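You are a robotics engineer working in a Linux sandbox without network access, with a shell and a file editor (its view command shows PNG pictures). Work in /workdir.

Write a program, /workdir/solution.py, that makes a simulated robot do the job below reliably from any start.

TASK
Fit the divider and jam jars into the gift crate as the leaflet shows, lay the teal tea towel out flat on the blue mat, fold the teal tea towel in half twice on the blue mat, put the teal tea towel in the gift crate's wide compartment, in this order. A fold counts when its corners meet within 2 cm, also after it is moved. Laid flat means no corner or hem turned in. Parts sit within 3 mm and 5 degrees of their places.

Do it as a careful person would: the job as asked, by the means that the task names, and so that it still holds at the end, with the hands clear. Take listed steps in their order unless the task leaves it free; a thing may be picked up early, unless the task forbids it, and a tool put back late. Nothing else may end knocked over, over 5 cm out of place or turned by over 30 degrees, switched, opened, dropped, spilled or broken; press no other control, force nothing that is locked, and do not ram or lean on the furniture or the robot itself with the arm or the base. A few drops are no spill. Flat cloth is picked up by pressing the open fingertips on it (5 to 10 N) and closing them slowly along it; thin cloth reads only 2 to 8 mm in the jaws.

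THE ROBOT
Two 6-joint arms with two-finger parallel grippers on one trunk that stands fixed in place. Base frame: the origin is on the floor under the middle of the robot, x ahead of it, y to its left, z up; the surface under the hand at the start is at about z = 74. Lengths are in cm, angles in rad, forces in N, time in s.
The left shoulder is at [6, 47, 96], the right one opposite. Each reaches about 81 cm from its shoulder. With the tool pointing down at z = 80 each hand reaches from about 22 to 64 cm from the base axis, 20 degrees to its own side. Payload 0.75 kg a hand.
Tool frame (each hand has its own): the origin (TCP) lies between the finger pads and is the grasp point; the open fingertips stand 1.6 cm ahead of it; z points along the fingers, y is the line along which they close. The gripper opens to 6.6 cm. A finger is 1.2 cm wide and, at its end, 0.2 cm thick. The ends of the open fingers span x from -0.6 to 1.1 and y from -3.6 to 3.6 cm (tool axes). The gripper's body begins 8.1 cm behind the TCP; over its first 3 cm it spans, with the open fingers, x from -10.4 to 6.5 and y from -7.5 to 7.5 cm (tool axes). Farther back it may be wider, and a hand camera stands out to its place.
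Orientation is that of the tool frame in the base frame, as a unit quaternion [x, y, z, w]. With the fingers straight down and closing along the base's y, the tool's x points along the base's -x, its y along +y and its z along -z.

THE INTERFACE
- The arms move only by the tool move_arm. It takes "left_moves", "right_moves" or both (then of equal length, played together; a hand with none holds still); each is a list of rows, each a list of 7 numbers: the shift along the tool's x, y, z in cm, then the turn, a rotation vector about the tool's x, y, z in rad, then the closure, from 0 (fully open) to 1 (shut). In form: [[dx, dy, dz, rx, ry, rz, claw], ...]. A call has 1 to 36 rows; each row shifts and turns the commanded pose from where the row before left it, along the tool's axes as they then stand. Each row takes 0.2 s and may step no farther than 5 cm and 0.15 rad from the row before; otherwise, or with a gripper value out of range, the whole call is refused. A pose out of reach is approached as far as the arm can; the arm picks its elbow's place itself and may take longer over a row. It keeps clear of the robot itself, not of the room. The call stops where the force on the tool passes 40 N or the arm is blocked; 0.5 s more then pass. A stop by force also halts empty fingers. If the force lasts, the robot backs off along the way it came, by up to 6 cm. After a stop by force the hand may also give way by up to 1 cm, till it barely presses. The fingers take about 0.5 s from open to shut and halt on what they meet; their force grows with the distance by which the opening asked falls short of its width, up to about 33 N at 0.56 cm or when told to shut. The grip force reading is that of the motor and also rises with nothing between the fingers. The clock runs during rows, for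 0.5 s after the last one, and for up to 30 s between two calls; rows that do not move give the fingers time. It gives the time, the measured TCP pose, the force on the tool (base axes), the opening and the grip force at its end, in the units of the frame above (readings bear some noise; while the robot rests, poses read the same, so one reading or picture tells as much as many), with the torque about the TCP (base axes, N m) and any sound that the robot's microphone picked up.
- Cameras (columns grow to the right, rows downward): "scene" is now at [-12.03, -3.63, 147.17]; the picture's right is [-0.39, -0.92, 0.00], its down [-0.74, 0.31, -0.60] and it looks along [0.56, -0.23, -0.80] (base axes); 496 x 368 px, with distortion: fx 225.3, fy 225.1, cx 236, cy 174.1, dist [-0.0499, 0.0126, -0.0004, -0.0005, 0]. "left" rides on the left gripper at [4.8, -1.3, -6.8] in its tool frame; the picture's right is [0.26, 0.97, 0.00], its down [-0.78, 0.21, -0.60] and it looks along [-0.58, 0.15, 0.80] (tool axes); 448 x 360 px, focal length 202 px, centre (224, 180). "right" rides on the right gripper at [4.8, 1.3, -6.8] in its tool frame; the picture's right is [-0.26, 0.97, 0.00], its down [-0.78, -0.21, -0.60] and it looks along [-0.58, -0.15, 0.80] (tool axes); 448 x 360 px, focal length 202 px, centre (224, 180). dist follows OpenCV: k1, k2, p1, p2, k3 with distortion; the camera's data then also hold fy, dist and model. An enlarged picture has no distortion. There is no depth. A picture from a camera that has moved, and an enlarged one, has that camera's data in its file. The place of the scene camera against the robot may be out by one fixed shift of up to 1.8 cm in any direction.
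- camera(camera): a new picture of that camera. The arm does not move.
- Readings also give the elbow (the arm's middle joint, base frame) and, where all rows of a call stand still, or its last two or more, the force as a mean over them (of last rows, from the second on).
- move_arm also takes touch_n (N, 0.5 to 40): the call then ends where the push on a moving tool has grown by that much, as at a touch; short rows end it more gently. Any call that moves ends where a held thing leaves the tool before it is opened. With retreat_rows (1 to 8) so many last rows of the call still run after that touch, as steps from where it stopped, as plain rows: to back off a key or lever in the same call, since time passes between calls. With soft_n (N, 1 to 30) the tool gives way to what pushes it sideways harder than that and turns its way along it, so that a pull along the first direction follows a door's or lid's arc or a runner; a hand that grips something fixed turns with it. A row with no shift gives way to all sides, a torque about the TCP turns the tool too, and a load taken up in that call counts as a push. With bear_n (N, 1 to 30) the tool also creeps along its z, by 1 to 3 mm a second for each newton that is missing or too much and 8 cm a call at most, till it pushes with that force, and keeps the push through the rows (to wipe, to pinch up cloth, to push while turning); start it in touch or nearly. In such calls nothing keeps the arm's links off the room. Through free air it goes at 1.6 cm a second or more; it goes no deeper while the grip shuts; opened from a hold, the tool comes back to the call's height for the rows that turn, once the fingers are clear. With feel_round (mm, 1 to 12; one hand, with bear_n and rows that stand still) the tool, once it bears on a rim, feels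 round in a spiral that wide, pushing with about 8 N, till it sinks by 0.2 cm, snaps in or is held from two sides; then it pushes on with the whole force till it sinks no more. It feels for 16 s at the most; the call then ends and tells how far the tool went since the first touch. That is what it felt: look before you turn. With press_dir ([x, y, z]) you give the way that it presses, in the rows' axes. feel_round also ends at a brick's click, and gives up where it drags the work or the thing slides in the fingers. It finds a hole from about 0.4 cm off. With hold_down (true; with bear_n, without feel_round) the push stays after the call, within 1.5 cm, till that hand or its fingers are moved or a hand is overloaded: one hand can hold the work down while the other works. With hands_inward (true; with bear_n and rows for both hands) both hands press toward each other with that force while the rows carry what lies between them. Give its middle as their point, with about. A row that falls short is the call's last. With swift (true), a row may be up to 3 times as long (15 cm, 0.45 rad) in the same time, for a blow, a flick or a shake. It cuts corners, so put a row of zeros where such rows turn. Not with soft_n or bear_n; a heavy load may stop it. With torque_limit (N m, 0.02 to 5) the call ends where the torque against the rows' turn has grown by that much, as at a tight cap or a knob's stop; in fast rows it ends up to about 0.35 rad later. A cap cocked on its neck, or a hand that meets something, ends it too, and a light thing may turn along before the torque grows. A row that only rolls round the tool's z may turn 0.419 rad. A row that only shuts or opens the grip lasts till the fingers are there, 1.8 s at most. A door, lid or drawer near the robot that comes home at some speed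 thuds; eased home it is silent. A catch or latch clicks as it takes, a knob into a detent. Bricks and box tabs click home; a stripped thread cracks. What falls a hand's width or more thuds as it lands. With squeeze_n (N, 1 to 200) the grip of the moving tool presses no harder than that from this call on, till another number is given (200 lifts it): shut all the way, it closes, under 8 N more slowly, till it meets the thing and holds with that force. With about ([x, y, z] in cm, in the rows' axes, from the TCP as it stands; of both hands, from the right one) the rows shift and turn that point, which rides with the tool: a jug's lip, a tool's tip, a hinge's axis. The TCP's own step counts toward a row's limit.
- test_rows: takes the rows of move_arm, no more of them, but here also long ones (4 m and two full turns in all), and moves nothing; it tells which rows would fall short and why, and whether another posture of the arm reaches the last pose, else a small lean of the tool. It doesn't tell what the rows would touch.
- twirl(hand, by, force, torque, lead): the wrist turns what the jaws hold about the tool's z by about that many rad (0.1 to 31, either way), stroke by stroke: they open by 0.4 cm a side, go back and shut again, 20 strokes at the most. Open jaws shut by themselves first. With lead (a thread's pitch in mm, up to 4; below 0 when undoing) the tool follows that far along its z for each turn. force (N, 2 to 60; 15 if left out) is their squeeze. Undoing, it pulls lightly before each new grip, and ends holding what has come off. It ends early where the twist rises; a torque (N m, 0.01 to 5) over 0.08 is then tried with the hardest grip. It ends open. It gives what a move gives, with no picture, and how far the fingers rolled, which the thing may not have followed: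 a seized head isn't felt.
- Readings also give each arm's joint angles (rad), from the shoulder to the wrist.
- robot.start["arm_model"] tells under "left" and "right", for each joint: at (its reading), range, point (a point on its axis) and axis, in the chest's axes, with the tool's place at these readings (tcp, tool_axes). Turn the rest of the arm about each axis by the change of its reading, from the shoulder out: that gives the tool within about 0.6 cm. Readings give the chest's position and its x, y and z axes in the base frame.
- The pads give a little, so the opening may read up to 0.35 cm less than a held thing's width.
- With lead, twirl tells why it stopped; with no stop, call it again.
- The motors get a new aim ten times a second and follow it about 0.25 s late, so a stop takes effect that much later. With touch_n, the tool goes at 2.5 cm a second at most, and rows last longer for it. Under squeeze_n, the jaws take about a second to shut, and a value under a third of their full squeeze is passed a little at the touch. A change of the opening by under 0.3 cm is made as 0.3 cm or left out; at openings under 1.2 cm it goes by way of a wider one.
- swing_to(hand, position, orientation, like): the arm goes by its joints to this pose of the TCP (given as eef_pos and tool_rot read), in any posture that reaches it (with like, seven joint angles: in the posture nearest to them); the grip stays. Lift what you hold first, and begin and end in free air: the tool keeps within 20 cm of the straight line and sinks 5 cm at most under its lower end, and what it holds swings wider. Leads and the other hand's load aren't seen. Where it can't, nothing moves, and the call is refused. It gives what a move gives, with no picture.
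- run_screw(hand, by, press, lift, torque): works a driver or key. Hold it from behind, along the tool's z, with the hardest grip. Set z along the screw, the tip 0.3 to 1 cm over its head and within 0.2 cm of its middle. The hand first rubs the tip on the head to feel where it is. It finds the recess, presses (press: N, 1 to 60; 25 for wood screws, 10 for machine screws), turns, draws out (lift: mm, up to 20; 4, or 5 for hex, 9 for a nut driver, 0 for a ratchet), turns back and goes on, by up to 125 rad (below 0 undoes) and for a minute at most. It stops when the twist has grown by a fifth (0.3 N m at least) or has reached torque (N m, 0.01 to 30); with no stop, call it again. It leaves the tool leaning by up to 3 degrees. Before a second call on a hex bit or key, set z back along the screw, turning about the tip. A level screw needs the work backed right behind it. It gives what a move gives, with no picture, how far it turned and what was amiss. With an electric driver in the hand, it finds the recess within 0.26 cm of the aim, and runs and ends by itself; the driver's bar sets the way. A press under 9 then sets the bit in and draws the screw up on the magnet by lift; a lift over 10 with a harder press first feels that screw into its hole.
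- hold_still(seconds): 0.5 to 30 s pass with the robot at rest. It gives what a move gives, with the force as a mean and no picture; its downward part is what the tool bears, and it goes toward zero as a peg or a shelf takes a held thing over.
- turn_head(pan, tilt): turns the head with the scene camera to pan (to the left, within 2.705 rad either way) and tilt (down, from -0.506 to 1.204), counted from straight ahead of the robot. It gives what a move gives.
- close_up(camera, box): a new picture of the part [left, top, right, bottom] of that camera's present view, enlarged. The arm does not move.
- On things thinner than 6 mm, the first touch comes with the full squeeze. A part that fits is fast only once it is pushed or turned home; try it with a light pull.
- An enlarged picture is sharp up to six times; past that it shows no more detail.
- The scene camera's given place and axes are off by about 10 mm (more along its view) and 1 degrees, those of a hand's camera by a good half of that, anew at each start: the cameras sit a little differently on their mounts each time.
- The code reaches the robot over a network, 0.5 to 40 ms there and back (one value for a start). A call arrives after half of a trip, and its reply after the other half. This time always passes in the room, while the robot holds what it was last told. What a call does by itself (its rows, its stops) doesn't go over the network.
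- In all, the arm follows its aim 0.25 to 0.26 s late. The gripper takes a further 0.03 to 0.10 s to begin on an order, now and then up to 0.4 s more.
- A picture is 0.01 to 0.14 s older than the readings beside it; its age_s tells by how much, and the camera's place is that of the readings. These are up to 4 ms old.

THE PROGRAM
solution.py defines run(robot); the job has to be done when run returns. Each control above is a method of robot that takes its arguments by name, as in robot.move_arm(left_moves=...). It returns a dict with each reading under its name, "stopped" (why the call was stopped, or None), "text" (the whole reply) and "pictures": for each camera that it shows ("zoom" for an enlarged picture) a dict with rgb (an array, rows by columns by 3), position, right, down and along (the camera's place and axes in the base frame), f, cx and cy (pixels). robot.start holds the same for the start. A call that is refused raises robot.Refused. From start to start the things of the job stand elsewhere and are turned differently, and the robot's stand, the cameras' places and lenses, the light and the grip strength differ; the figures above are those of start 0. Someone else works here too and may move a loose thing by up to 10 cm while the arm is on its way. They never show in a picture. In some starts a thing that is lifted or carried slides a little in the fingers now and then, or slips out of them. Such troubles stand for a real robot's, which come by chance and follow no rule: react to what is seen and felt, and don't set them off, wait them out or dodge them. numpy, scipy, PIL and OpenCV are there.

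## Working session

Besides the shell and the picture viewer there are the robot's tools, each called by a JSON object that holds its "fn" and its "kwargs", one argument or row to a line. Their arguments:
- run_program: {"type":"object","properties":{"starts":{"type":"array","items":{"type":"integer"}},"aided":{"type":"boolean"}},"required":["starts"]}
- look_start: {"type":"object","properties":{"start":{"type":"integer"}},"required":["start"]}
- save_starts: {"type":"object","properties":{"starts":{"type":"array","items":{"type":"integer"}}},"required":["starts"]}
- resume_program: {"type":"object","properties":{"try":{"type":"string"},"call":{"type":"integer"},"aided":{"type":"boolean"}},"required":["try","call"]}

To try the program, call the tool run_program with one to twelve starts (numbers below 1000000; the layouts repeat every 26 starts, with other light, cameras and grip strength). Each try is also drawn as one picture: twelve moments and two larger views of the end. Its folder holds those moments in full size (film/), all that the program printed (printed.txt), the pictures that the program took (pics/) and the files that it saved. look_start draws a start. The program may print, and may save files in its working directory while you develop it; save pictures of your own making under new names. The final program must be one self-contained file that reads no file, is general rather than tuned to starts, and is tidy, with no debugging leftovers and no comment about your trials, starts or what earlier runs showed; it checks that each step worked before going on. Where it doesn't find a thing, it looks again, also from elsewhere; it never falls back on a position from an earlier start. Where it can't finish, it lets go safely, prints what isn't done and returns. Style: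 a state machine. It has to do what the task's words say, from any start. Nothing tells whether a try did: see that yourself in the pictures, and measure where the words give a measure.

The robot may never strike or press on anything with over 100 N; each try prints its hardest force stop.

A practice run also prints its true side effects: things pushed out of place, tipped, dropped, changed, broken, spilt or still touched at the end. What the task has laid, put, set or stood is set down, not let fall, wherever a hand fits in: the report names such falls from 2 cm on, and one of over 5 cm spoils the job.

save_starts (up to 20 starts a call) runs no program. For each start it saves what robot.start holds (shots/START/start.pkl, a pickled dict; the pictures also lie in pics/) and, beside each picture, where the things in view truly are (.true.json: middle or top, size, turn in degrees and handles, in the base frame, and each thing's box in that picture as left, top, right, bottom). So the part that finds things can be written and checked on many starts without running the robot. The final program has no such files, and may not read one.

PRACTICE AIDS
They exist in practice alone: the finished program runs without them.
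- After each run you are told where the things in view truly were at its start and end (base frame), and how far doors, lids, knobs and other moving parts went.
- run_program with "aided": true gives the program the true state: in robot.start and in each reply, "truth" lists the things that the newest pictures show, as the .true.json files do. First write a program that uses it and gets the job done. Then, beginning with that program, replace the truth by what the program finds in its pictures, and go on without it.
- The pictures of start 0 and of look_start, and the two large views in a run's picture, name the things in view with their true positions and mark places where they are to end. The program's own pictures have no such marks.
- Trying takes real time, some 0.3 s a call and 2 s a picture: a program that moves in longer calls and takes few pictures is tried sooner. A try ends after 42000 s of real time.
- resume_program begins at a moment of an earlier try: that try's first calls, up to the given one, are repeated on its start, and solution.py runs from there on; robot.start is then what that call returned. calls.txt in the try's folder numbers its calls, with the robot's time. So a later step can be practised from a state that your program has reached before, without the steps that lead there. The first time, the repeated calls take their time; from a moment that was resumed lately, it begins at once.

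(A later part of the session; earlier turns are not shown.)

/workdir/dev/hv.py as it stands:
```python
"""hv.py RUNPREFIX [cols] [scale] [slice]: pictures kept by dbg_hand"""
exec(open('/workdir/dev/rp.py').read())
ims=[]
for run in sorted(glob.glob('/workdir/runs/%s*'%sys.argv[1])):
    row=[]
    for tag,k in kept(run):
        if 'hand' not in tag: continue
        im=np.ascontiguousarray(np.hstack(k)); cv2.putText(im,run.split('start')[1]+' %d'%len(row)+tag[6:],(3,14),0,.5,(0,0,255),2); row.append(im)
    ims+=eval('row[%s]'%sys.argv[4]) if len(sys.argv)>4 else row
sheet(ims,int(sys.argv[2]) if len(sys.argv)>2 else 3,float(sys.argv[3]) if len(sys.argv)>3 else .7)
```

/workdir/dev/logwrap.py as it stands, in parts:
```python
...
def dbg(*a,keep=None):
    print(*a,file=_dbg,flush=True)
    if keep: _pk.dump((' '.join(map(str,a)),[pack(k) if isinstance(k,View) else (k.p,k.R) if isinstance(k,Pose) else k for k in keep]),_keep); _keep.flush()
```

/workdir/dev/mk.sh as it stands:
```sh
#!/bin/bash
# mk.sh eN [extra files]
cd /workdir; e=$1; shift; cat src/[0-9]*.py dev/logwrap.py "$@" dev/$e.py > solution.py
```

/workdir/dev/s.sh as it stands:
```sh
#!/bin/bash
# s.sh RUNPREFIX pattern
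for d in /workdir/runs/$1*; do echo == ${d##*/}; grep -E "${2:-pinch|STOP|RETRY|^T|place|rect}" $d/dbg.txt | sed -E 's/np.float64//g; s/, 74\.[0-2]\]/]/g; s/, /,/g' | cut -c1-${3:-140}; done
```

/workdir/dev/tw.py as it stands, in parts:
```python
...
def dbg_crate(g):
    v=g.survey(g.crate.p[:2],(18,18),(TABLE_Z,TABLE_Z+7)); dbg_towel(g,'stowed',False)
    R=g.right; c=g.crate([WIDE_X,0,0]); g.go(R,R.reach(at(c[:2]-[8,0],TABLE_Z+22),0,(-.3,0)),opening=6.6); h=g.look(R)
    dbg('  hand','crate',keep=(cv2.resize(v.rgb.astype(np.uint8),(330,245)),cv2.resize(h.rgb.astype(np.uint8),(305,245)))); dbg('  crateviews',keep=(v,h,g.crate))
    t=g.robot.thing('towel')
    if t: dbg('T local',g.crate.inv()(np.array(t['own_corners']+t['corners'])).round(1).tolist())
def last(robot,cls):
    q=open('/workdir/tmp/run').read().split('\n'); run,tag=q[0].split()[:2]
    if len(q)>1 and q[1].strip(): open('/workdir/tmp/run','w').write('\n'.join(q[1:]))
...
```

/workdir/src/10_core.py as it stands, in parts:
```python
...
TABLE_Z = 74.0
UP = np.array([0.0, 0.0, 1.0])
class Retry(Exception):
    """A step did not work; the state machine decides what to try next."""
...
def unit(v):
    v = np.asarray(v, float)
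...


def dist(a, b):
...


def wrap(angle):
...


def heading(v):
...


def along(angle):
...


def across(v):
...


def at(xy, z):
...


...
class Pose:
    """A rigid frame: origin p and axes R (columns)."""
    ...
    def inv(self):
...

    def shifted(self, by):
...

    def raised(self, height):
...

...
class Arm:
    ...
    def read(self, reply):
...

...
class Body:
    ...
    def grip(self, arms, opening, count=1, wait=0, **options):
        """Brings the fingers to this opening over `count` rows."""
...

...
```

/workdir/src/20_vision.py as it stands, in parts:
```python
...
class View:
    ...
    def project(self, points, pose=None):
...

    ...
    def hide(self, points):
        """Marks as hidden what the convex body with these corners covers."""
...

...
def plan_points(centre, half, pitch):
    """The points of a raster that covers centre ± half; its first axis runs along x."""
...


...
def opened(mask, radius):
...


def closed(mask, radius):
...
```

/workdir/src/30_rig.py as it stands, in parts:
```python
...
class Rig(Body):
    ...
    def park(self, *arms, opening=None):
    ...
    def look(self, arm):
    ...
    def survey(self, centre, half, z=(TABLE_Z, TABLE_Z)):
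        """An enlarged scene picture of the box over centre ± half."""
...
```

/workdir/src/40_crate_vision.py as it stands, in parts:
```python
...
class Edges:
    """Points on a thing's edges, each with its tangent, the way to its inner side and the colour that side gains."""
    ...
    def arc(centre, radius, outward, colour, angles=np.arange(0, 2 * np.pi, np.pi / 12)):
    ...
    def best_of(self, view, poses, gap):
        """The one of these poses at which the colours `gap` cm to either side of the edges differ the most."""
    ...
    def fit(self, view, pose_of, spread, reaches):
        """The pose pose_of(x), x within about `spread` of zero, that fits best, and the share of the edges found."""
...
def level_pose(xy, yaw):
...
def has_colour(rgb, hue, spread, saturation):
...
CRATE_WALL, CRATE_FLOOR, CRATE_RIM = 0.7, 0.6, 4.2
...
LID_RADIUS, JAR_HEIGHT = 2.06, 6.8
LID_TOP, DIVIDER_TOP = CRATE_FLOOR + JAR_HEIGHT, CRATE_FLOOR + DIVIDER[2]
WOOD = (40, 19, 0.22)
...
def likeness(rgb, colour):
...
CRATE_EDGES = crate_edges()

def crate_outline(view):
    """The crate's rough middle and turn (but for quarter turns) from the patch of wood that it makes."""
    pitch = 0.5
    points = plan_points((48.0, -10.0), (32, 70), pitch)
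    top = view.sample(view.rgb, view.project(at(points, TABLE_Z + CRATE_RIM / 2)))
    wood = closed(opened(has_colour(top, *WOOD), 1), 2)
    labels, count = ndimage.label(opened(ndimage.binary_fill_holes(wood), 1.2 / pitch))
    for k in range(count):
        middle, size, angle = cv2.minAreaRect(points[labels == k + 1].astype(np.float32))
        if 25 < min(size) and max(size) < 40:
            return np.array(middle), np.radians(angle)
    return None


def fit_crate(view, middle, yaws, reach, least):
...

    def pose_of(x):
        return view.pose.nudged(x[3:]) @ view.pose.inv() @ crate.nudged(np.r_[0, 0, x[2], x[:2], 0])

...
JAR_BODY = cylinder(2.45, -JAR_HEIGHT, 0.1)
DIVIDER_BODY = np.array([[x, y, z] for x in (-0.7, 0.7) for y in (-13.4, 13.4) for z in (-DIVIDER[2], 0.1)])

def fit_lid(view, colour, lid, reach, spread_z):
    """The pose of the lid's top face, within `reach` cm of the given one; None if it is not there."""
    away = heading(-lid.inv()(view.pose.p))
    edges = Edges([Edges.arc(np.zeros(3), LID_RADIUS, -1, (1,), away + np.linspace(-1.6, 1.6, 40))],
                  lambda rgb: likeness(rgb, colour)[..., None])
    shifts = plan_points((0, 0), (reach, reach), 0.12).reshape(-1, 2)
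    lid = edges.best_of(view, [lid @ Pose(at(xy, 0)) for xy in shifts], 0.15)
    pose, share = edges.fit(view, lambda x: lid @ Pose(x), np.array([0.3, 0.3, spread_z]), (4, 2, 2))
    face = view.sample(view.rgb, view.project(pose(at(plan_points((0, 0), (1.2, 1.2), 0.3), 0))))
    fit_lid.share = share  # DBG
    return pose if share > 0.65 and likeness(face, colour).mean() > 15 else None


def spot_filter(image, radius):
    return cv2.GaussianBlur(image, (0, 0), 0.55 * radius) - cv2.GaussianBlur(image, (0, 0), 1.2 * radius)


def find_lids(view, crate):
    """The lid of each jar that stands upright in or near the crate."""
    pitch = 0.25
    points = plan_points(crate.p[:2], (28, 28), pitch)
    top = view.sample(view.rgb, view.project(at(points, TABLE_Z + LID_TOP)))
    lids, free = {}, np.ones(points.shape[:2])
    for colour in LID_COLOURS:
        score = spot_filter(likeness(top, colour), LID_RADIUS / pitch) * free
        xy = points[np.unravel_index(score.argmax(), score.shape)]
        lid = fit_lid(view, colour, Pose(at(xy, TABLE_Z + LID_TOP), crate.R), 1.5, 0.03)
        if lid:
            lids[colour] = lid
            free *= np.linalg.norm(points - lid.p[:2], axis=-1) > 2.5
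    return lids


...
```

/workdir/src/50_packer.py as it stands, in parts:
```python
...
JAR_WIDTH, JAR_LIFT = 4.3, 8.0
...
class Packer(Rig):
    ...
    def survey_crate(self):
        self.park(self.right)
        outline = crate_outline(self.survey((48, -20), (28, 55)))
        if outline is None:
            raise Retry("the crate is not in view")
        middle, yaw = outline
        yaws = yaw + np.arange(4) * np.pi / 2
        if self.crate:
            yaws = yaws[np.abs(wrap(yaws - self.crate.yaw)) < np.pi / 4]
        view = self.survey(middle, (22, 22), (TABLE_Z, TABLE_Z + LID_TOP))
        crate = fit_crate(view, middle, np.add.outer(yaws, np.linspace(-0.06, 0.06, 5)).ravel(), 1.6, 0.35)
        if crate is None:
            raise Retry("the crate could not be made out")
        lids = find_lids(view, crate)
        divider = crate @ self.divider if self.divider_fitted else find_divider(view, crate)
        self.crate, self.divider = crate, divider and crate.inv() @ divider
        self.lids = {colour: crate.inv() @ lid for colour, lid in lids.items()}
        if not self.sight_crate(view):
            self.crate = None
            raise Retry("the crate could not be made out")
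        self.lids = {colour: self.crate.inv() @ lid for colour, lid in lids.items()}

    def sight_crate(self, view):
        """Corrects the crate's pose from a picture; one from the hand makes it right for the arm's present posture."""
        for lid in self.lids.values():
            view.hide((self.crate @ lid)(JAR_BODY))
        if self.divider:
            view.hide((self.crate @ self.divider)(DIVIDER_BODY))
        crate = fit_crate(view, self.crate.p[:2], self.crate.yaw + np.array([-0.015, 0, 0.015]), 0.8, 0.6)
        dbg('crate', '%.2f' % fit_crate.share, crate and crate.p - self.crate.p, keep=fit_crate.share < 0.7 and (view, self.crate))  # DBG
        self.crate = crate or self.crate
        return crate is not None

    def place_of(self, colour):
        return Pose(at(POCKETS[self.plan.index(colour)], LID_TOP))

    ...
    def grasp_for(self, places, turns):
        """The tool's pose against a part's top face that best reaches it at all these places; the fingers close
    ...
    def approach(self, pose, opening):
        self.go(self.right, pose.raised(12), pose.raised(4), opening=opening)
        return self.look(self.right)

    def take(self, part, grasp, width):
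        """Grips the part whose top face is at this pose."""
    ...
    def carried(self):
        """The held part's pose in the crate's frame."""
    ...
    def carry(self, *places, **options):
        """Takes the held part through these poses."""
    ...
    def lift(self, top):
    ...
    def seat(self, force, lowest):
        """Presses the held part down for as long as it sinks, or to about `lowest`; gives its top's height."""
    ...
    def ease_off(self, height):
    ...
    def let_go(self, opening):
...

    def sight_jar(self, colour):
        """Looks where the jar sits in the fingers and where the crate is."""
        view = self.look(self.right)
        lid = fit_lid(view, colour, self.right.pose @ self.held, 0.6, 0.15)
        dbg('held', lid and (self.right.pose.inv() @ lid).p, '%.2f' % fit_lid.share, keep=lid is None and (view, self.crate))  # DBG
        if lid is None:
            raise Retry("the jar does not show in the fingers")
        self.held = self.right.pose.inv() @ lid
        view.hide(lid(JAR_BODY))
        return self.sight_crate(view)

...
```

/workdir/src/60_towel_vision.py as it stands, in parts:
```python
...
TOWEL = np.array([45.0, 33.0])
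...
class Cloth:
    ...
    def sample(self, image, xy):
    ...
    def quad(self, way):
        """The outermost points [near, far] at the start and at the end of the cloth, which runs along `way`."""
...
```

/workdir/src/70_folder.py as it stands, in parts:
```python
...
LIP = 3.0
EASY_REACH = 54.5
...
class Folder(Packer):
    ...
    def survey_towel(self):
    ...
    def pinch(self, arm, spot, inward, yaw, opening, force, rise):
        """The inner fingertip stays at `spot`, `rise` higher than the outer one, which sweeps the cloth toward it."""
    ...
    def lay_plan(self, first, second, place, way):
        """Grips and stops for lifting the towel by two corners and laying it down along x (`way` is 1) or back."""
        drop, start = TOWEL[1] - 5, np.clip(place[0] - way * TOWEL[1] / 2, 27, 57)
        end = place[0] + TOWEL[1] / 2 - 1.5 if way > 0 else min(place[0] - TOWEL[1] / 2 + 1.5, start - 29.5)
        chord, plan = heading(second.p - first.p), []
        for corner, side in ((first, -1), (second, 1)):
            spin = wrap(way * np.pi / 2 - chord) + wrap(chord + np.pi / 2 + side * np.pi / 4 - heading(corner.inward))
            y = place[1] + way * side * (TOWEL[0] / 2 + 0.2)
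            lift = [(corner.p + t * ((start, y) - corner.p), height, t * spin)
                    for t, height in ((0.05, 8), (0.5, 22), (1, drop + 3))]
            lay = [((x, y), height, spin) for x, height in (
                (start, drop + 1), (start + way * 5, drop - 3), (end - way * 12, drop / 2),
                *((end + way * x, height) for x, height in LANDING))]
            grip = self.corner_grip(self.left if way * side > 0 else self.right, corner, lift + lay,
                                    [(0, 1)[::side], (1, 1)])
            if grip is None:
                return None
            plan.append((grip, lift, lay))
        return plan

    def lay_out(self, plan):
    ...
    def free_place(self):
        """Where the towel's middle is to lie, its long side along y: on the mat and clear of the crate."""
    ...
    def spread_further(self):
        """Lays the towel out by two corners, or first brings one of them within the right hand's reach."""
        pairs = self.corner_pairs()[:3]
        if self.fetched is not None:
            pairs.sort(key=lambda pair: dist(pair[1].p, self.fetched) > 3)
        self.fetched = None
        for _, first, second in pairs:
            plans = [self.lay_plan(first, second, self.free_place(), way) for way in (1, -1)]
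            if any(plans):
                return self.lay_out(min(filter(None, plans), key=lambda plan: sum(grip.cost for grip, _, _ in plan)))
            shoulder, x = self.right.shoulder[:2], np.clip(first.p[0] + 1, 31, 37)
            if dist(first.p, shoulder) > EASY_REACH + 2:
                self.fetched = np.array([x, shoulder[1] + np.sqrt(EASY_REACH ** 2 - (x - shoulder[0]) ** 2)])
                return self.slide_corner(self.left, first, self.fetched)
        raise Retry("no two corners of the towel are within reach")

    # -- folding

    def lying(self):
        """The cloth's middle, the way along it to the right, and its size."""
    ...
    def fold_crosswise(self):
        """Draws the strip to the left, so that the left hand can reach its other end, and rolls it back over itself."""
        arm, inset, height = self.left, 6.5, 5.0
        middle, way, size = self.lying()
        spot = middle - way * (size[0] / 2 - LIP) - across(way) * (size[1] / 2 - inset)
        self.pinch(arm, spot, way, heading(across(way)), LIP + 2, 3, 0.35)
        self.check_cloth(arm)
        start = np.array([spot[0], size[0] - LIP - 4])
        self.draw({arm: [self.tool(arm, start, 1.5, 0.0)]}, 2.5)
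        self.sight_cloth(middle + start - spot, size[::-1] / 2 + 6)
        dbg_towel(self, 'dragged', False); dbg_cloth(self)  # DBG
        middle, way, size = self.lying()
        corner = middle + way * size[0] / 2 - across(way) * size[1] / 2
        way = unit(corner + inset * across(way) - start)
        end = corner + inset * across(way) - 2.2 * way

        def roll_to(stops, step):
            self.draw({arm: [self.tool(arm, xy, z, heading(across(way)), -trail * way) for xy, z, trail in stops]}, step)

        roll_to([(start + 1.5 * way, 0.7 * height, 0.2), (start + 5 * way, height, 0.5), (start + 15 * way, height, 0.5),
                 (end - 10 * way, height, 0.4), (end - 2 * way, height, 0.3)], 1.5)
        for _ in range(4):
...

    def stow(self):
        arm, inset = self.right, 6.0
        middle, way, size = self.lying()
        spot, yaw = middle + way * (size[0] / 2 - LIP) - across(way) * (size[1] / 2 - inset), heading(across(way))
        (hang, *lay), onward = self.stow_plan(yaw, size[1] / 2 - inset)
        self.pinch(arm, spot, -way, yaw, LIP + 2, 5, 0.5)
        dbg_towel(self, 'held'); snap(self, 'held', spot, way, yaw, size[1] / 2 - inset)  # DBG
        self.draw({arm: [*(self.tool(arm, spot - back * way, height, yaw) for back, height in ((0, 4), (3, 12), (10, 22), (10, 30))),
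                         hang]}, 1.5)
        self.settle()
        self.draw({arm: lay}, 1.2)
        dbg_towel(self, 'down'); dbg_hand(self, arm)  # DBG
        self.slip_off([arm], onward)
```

```bash
cd /workdir && cp -r src tmp/src_115 && python3 - <<'EOF'
def sub(p,*pairs):
    s=open(p).read()
    for a,b in pairs:
        if isinstance(a,tuple):
            i=s.index(a[0]); j=s.index(a[1],i) if a[1] else len(s); s=s[:i]+b+s[j:]
        else:
            assert s.count(a)==1,(a,s.count(a)); s=s.replace(a,b)
    open(p,'w').write(s)
import inspect
open('dev/ed.py','w').write('''def sub(p,*pairs):
    p='/workdir/'+p; s=open(p).read()
    for a,b in pairs:
        if isinstance(a,tuple):
            i=s.index(a[0]); j=s.index(a[1],i) if a[1] else len(s); s=s[:i]+b+s[j:]
        else:
            assert s.count(a)==1,(a,s.count(a)); s=s.replace(a,b)
    open(p,'w').write(s)
''')
sub('src/40_crate_vision.py',(('def crate_outline','    def pose_of(x):'),'''def guess_crate(view):
    """Rough poses that the crate may have, from the patch of wood that it makes; a filled rack can be missing from it."""
    pitch = 0.5
    points = plan_points((48.0, -10.0), (32, 70), pitch)
    top = view.sample(view.rgb, view.project(at(points, TABLE_Z + CRATE_RIM / 2)))
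    wood = closed(opened(has_colour(top, *WOOD), 1), 2)
    labels, count = ndimage.label(opened(ndimage.binary_fill_holes(wood), 1.2 / pitch))
    for k in range(count):
        middle, size, angle = cv2.minAreaRect(points[labels == k + 1].astype(np.float32))
        if 21 < min(size) and 25 < max(size) < 40:
            return [level_pose(middle, np.radians(angle + 90 * quarter)) @ Pose([x, 0, 0])
                    for quarter in range(4) for x in (0, -3.2)]
    return []


def fit_crate(view, guesses, reach, least):
    """The crate's pose within `reach` cm of a guess; None if less than the share `least` of its edges shows."""
    poses = [level_pose(xy, guess.yaw + a) for guess in guesses for a in np.linspace(-0.025, 0.025, 5) * reach ** 2
             for xy in plan_points(guess.p[:2], (reach, reach), reach / 4).reshape(-1, 2)]
    crate = CRATE_EDGES.best_of(view, poses, 0.1 + reach / 8)

'''),
(('def fit_lid','    face = view.sample(view.rgb'),'''def fit_lid(view, colour, lid, shifts, spread):
    """The pose of the lid's top face, within `spread` of the given one under one of the shifts; None if it is not there."""
    away = heading(-lid.inv()(view.pose.p))
    edges = Edges([Edges.arc(np.zeros(3), LID_RADIUS, -1, (1,), away + np.linspace(-1.6, 1.6, 40))],
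                  lambda rgb: likeness(rgb, colour)[..., None])
    lid = edges.best_of(view, [lid @ Pose(shift) for shift in shifts], 0.15)
    pose, share = edges.fit(view, lambda x: lid @ Pose(x), np.array(spread), (4, 2, 2))
'''),
('def spot_filter','''def standing_lid(view, colour, lid, reach, spread_z):
    return fit_lid(view, colour, lid, at(plan_points((0, 0), (reach, reach), 0.12).reshape(-1, 2), 0), (0.3, 0.3, spread_z))


def spot_filter'''),
('lid = fit_lid(view, colour, Pose(at(xy','lid = standing_lid(view, colour, Pose(at(xy'))
sub('src/50_packer.py',(('        outline = crate_outline','        if crate is None:'),'''        guesses = guess_crate(self.survey((48, -20), (28, 55)))
        if self.crate:
            guesses = [guess for guess in guesses if abs(wrap(guess.yaw - self.crate.yaw)) < np.pi / 4] + [self.crate]
        if not guesses:
            raise Retry("the crate is not in view")
        view = self.survey(guesses[0].p[:2], (23, 23), (TABLE_Z, TABLE_Z + LID_TOP))
        crate = fit_crate(view, guesses, 1.6, 0.35)
'''),
('''        if not self.sight_crate(view):
            self.crate = None
''','''        if not self.sight_crate(view, 0.8):
            self.crate = None
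'''),
(('    def sight_crate','    def place_of'),'''    def crate_in(self, view, least):
        for lid in self.lids.values():
            view.hide((self.crate @ lid)(JAR_BODY))
        if self.divider:
            view.hide((self.crate @ self.divider)(DIVIDER_BODY))
        crate = fit_crate(view, [self.crate], 0.8, least)
        dbg('crate', '%.2f' % fit_crate.share, crate and self.crate.inv()(crate.p), keep=fit_crate.share < 0.7 and (view, self.crate))  # DBG
        return crate

    def sight_crate(self, view, least=0.6):
        """Corrects the crate's pose from a picture; one from the hand makes it right for the arm's present posture."""
        crate = self.crate_in(view, least)
        self.crate = crate or self.crate
        return crate is not None

'''),
(('    def sight_jar',None),'''    def lid_in_hand(self, view, colour):
        """How high the lid shows in the fingers."""
        lid = fit_lid(view, colour, self.right.pose @ self.held, np.outer(np.arange(-1.2, 0.8, 0.1), UP), (0.02, 0.1, 0.3))
        dbg('held', lid and (self.right.pose.inv() @ lid).p, '%.2f' % fit_lid.share, keep=lid is None and (view, self.crate))  # DBG
        return lid and lid.p[2] - self.right.pose.p[2]

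    def insert_jar(self, colour, aim, shown):
        """Lowers the jar onto its pocket and presses lightly; if it stays on the rim it is lifted again."""
        self.carry(aim.raised(3.6), step=1.0)
        view = self.look(self.right)
        self.lid_in_hand(view, colour)
        view.hide((self.right.pose @ self.held)(JAR_BODY))
        if not self.crate_in(view, 0.25):
            raise Retry("the crate is not where it was")
        self.carry(aim.raised(2.8), step=0.4)
        self.carry(aim.raised(1.7), step=0.3, free=False)
        dbg('over', self.carried([0, 0, -6.8]) - at(self.place_of(colour).p, 0.6))  # DBG
        seated = self.seat(3, LID_TOP) < LID_TOP + 0.6
        if not seated:
            self.ease_off(0.6)
            self.lift(LID_TOP + 4.4)
        dbg('jar', seated)  # DBG
        return seated

    def fit_jar(self, colour):
        place, lid = self.place_of(colour), self.lids[colour]
        grasp = self.grasp_for([pose.raised(h) for pose in (lid, place) for h in (0, JAR_LIFT)], np.linspace(-0.6, 0.6, 5))
        if not self.sight_crate(self.approach(self.crate @ place @ grasp, 5.8)):
            raise Retry("the crate is not where it was")
        lid = standing_lid(self.approach(self.crate @ lid @ grasp, 5.8), colour, self.crate @ lid, 0.9, 0.05)
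        if lid is None:
            raise Retry(f"the {colour} jar is not where it was")
        self.take(lid, grasp, JAR_WIDTH)
        del self.lids[colour]
        shown = self.lid_in_hand(self.look(self.right), colour)
        self.lift(LID_TOP + JAR_LIFT)
        self.carry(place.raised(JAR_LIFT), step=2.5)
        self.lid_in_hand(self.look(self.right), colour)
        if not any(self.insert_jar(colour, place.shifted([0, y, 0]), shown) for y in (0, 0.15, -0.15)):
            raise Retry(f"the {colour} jar does not go into its pocket")
        self.lids[colour] = place
        self.let_go(5.3)
'''),
('pose.raised(12), pose.raised(4)','pose.raised(8), pose.raised(4)'))
sub('src/70_folder.py',
('(start, drop + 1), (start + way * 5, drop - 3), (end - way * 12, drop / 2),','(start, drop + 1.5), (start + way * 10, drop - 3), (end - way * 11, drop / 2),'),
('''            plans = [self.lay_plan(first, second, self.free_place(), way) for way in (1, -1)]
            if any(plans):
                return self.lay_out(min(filter(None, plans), key=lambda plan: sum(grip.cost for grip, _, _ in plan)))
''','''            way = 1 if along(heading(second.p - first.p) - 0.9)[0] > 0 else -1
'''),
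('''            if dist(first.p, shoulder) > EASY_REACH + 2:''','''            if way > 0 and first.p[0] < 50 and dist(first.p, shoulder) > EASY_REACH + 3:'''),
('''first, self.fetched)
''','''first, self.fetched)
            plan = self.lay_plan(first, second, self.free_place(), way)
            if plan:
                return self.lay_out(plan)
'''),
(('''        spot = middle - way * (size[0] / 2 - LIP)''','        self.pinch(arm, spot, way'),'''        near, far = self.cloth.quad(way)[0]
        spot = far + unit(near - far) * (TOWEL[1] / 2 - inset) + LIP * way
'''),
(('''        middle, way, size = self.lying()
        corner = middle''','        way = unit(corner'),'''        corner = self.cloth.quad(self.lying()[1])[1, 0]
'''),
('def stow(self):','def stow(self, lip=LIP, rise=0.5, force=5):'),
('middle + way * (size[0] / 2 - LIP) - across(way) * (size[1] / 2 - inset), heading','middle + way * (size[0] / 2 - lip) - across(way) * (size[1] / 2 - inset), heading'),
('LIP + 2, 5, 0.5)','lip + 2, force, rise)'))
EOF
cat > dev/e61.py <<'EOF'
def run(robot):
    a=eval(open('/workdir/tmp/run').readline().split(None,2)[2]); g,_=last(robot,Job); dbg('ARGS',a)
    g.survey_towel(); g.stow(*a); g.park(); dbg_crate(g)
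EOF
bash dev/mk.sh e61 dev/tw.py; printf '115_start16 266 2.0,.5,5\n115_start16 266 2.5,.3,6\n115_start16 266 2.0,.3,8\n' > tmp/run
```

```text
(no output)
```

{"fn": "resume_program", "kwargs": {
  "try": "115_start16",
  "call": 266,
  "aided": true
}}

```text
start 16: the program ran to its end; ended at 448 s after 24 calls; force stops 0; side effects: none; picture: runs/117_start16/film.png
truly, at the start (base frame, cm): crate divider middle [47.0, -41.7, 77.0], turned -99.0 degrees; strawberry jam jar middle [49.7, -54.1, 78.0], turned -99.0 degrees; quince jam jar middle [54.9, -48.3, 78.0], turned -99.0 degrees; gooseberry jam jar middle [40.8, -52.7, 78.0], turned -99.0 degrees; rhubarb jam jar middle [37.5, -45.7, 78.0], turned -99.0 degrees; blackberry jam jar middle [46.2, -47.0, 78.0], turned -99.0 degrees; teal tea towel middle [42.2, 23.7, 75.5], its own corners [[54.1, 9.9, 74.1], [63.2, 24.4, 74.1], [23.0, 20.7, 74.1], [32.5, 12.0, 74.1]], 37% lying open; blue mat top [40.0, -2.0, 74.0], turned -90.0 degrees; gift crate's wide compartment top [46.1, -47.7, 74.6], turned -99.0 degrees; gift crate middle [46.6, -44.2, 76.1], turned -99.0 degrees
truly, at the end (base frame, cm): crate divider middle [47.6, -36.5, 77.0], turned -98.0 degrees; strawberry jam jar middle [37.9, -31.4, 78.0], turned -98.0 degrees; quince jam jar middle [42.9, -32.2, 78.0], turned -99.0 degrees; gooseberry jam jar middle [48.2, -33.1, 78.0], turned -99.0 degrees; rhubarb jam jar middle [53.3, -33.8, 78.0], turned -98.0 degrees; blackberry jam jar middle [58.6, -34.6, 78.0], turned -98.0 degrees; teal tea towel middle [38.2, -40.1, 76.2], its own corners [[51.2, -57.2, 75.0], [51.5, -56.9, 74.8], [24.1, -30.2, 74.1], [21.5, -27.5, 74.1]], 31% lying open; blue mat top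 [40.0, -2.0, 74.0], turned -90.0 degrees; gift crate's wide compartment top [46.1, -47.5, 74.6], turned -98.0 degrees; gift crate middle [46.6, -44.0, 76.1], turned -98.0 degrees
```

{"fn": "resume_program", "kwargs": {
  "try": "115_start16",
  "call": 266,
  "aided": true
}}

```text
start 16: the program ran to its end; ended at 448 s after 24 calls; force stops 0; side effects: none; picture: runs/118_start16/film.png
truly, at the start (base frame, cm): crate divider middle [47.0, -41.7, 77.0], turned -99.0 degrees; strawberry jam jar middle [49.7, -54.1, 78.0], turned -99.0 degrees; quince jam jar middle [54.9, -48.3, 78.0], turned -99.0 degrees; gooseberry jam jar middle [40.8, -52.7, 78.0], turned -99.0 degrees; rhubarb jam jar middle [37.5, -45.7, 78.0], turned -99.0 degrees; blackberry jam jar middle [46.2, -47.0, 78.0], turned -99.0 degrees; teal tea towel middle [42.2, 23.7, 75.5], its own corners [[54.1, 9.9, 74.1], [63.2, 24.4, 74.1], [23.0, 20.7, 74.1], [32.5, 12.0, 74.1]], 37% lying open; blue mat top [40.0, -2.0, 74.0], turned -90.0 degrees; gift crate's wide compartment top [46.1, -47.7, 74.6], turned -99.0 degrees; gift crate middle [46.6, -44.2, 76.1], turned -99.0 degrees
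truly, at the end (base frame, cm): crate divider middle [47.6, -36.5, 77.0], turned -98.0 degrees; strawberry jam jar middle [37.9, -31.4, 78.0], turned -98.0 degrees; quince jam jar middle [42.9, -32.2, 78.0], turned -99.0 degrees; gooseberry jam jar middle [48.2, -33.1, 78.0], turned -99.0 degrees; rhubarb jam jar middle [53.3, -33.8, 78.0], turned -98.0 degrees; blackberry jam jar middle [58.6, -34.6, 78.0], turned -98.0 degrees; teal tea towel middle [42.9, -48.6, 75.5], its own corners [[54.7, -57.2, 75.0], [54.6, -57.2, 74.9], [53.7, -57.9, 74.7], [38.9, -56.9, 79.0]], 25% lying open; blue mat top [40.0, -2.0, 74.0], turned -90.0 degrees; gift crate's wide compartment top [46.1, -47.5, 74.6], turned -98.0 degrees; gift crate middle [46.6, -44.0, 76.1], turned -98.0 degrees
```

{"fn": "resume_program", "kwargs": {
  "try": "115_start16",
  "call": 266,
  "aided": true
}}

```text
start 16: the program ran to its end; ended at 448 s after 24 calls; force stops 0; side effects: none; picture: runs/119_start16/film.png
truly, at the start (base frame, cm): crate divider middle [47.0, -41.7, 77.0], turned -99.0 degrees; strawberry jam jar middle [49.7, -54.1, 78.0], turned -99.0 degrees; quince jam jar middle [54.9, -48.3, 78.0], turned -99.0 degrees; gooseberry jam jar middle [40.8, -52.7, 78.0], turned -99.0 degrees; rhubarb jam jar middle [37.5, -45.7, 78.0], turned -99.0 degrees; blackberry jam jar middle [46.2, -47.0, 78.0], turned -99.0 degrees; teal tea towel middle [42.2, 23.7, 75.5], its own corners [[54.1, 9.9, 74.1], [63.2, 24.4, 74.1], [23.0, 20.7, 74.1], [32.5, 12.0, 74.1]], 37% lying open; blue mat top [40.0, -2.0, 74.0], turned -90.0 degrees; gift crate's wide compartment top [46.1, -47.7, 74.6], turned -99.0 degrees; gift crate middle [46.6, -44.2, 76.1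], turned -99.0 degrees
truly, at the end (base frame, cm): crate divider middle [47.6, -36.5, 77.0], turned -98.0 degrees; strawberry jam jar middle [37.9, -31.4, 78.0], turned -98.0 degrees; quince jam jar middle [42.9, -32.2, 78.0], turned -99.0 degrees; gooseberry jam jar middle [48.2, -33.1, 78.0], turned -99.0 degrees; rhubarb jam jar middle [53.3, -33.8, 78.0], turned -98.0 degrees; blackberry jam jar middle [58.6, -34.6, 78.0], turned -98.0 degrees; teal tea towel middle [38.3, -39.0, 76.4], its own corners [[50.9, -57.1, 74.8], [51.1, -56.8, 74.7], [21.6, -26.8, 74.1], [21.1, -26.5, 74.3]], 34% lying open; blue mat top [40.0, -2.0, 74.0], turned -90.0 degrees; gift crate's wide compartment top [46.1, -47.5, 74.6], turned -98.0 degrees; gift crate middle [46.6, -44.0, 76.1], turned -98.0 degrees
```

```bash
cd /workdir && sed -i "s/s\/, \/,\/g'/s\/, \/,\/g; s\/box \\\\[\\\\[[^ ]*\\\\]\\\\] \/\/'/" dev/s.sh; bash dev/s.sh '11[789]' 'ARGS|^T|pinch' 220; python3 dev/hv.py '11[789]' 3 .8
```

```text
== 117_start16
ARGS (2.0,0.5,5)
T 3 see w 2.51 2.45 top 75.8 open 0.26 [[30.4,-4.7,74.6],[30.2,-5.1,74.5],[29.4,-4.7,74.3],[29.2,-5.0]] gaps [0.5,0.4,1.3,0.9,1.0,1.1]
pinch right 0.72 [1.02 0.23 0.57] lean 0.13
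T 10 held w 2.51 0.4 top 77.2 open 0.26 [[30.1,-3.3,76.4],[30.2,-4.1,75.6],[29.4,-4.3,75.0],[29.7,-4.9,74.7]] gaps [1.1,0.7,2.4,1.0,1.9,1.3]
T 14 hang w 2.51 0.25 top 106.0 open 0.21 [[32.1,-52.9,103.8],[32.3,-52.8,103.5],[24.7,-28.9],[22.3,-26.1]] gaps [0.4,3.7]
T 16 down w 2.51 0.25 top 81.8 open 0.3 [[52.6,-56.7,76.6],[52.8,-56.4,76.1],[24.1,-30.2],[21.6,-27.5]] gaps [0.6,3.7]
T 22 stowed w 2.51 2.5 top 81.8 open 0.31 [[51.2,-57.2,75.0],[51.5,-56.9,74.8],[24.1,-30.2],[21.5,-27.5]] gaps [0.5,3.7]
T local [[12.1,7.4,1.0],[11.8,7.7,0.8],[-10.6,-23.3,0.1],[-12.9,-26.3,0.1],[-19.9,-12.0,0.1],[-12.9,-26.3,0.1],[12.1,7.4,1.0],[3.7,10.7,0.8]]
== 118_start16
ARGS (2.5,0.3,6)
T 3 see w 2.51 2.45 top 75.8 open 0.26 [[30.4,-4.7,74.6],[30.2,-5.1,74.5],[29.4,-4.7,74.3],[29.2,-5.0]] gaps [0.5,0.4,1.3,0.9,1.0,1.1]
pinch right 0.78 [1.04 0.42 0.61] lean 0.07
T 10 held w 2.51 0.35 top 77.5 open 0.27 [[29.8,-3.0,77.1],[30.1,-3.6,76.5],[29.4,-4.2,75.2],[29.5,-4.7]] gaps [0.9,1.2,3.5,1.6,2.3,2.7]
T 14 hang w 2.51 0.33 top 106.6 open 0.09 [[31.4,-53.3,105.8],[31.6,-53.0,105.8],[31.4,-53.7,104.5],[27.6,-54.0,80.7]] gaps [0.4,1.5,1.4]
T 16 down w 2.51 0.33 top 81.4 open 0.24 [[53.8,-57.2,76.9],[54.0,-56.9,76.8],[53.6,-57.7,75.7],[38.9,-57.0,79.0]] gaps [0.4,1.4,1.3]
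T 22 stowed w 2.51 2.53 top 80.9 open 0.25 [[54.7,-57.2,75.0],[54.6,-57.2,74.9],[53.7,-57.9,74.7],[38.9,-56.9,79.0]] gaps [0.1,1.2,1.3]
T local [[11.6,10.9,1.0],[11.6,10.8,0.9],[12.5,10.0,0.7],[13.6,-4.8,5.0],[-4.7,-10.5,3.1],[11.8,-12.5,1.8],[11.6,10.9,1.0],[2.3,10.8,2.2]]
== 119_start16
ARGS (2.0,0.3,8)
T 3 see w 2.51 2.45 top 75.8 open 0.26 [[30.4,-4.7,74.6],[30.2,-5.1,74.5],[29.4,-4.7,74.3],[29.2,-5.0]] gaps [0.5,0.4,1.3,0.9,1.0,1.1]
pinch right 0.77 [1.19 0.22 0.36] lean 0.08
T 10 held w 2.51 0.28 top 76.9 open 0.26 [[30.2,-3.0,76.4],[30.5,-4.4,75.2],[29.5,-4.4,74.3],[29.5,-4.8]] gaps [1.9,0.4,3.0,1.3,2.6,1.5]
T 14 hang w 2.51 0.28 top 105.7 open 0.28 [[29.0,-51.7,104.2],[29.2,-51.7,103.9],[22.6,-23.4],[22.2,-22.8,74.3]] gaps [0.4,0.7]
T 16 down w 2.51 0.31 top 82.2 open 0.34 [[52.0,-56.8,75.7],[52.1,-56.7,75.5],[21.6,-26.8],[21.1,-26.5,74.3]] gaps [0.2,0.6]
T 22 stowed w 2.51 2.54 top 82.2 open 0.34 [[50.9,-57.1,74.8],[51.1,-56.8,74.7],[21.6,-26.8],[21.1,-26.5,74.3]] gaps [0.4,0.6]
T local [[12.1,7.1,0.8],[11.8,7.2,0.7],[-13.6,-26.3,0.1],[-13.9,-26.8,0.3],[-24.1,-13.5,0.4],[-13.9,-26.8,0.3],[12.1,7.1,0.8],[2.7,10.1,1.0]]
```

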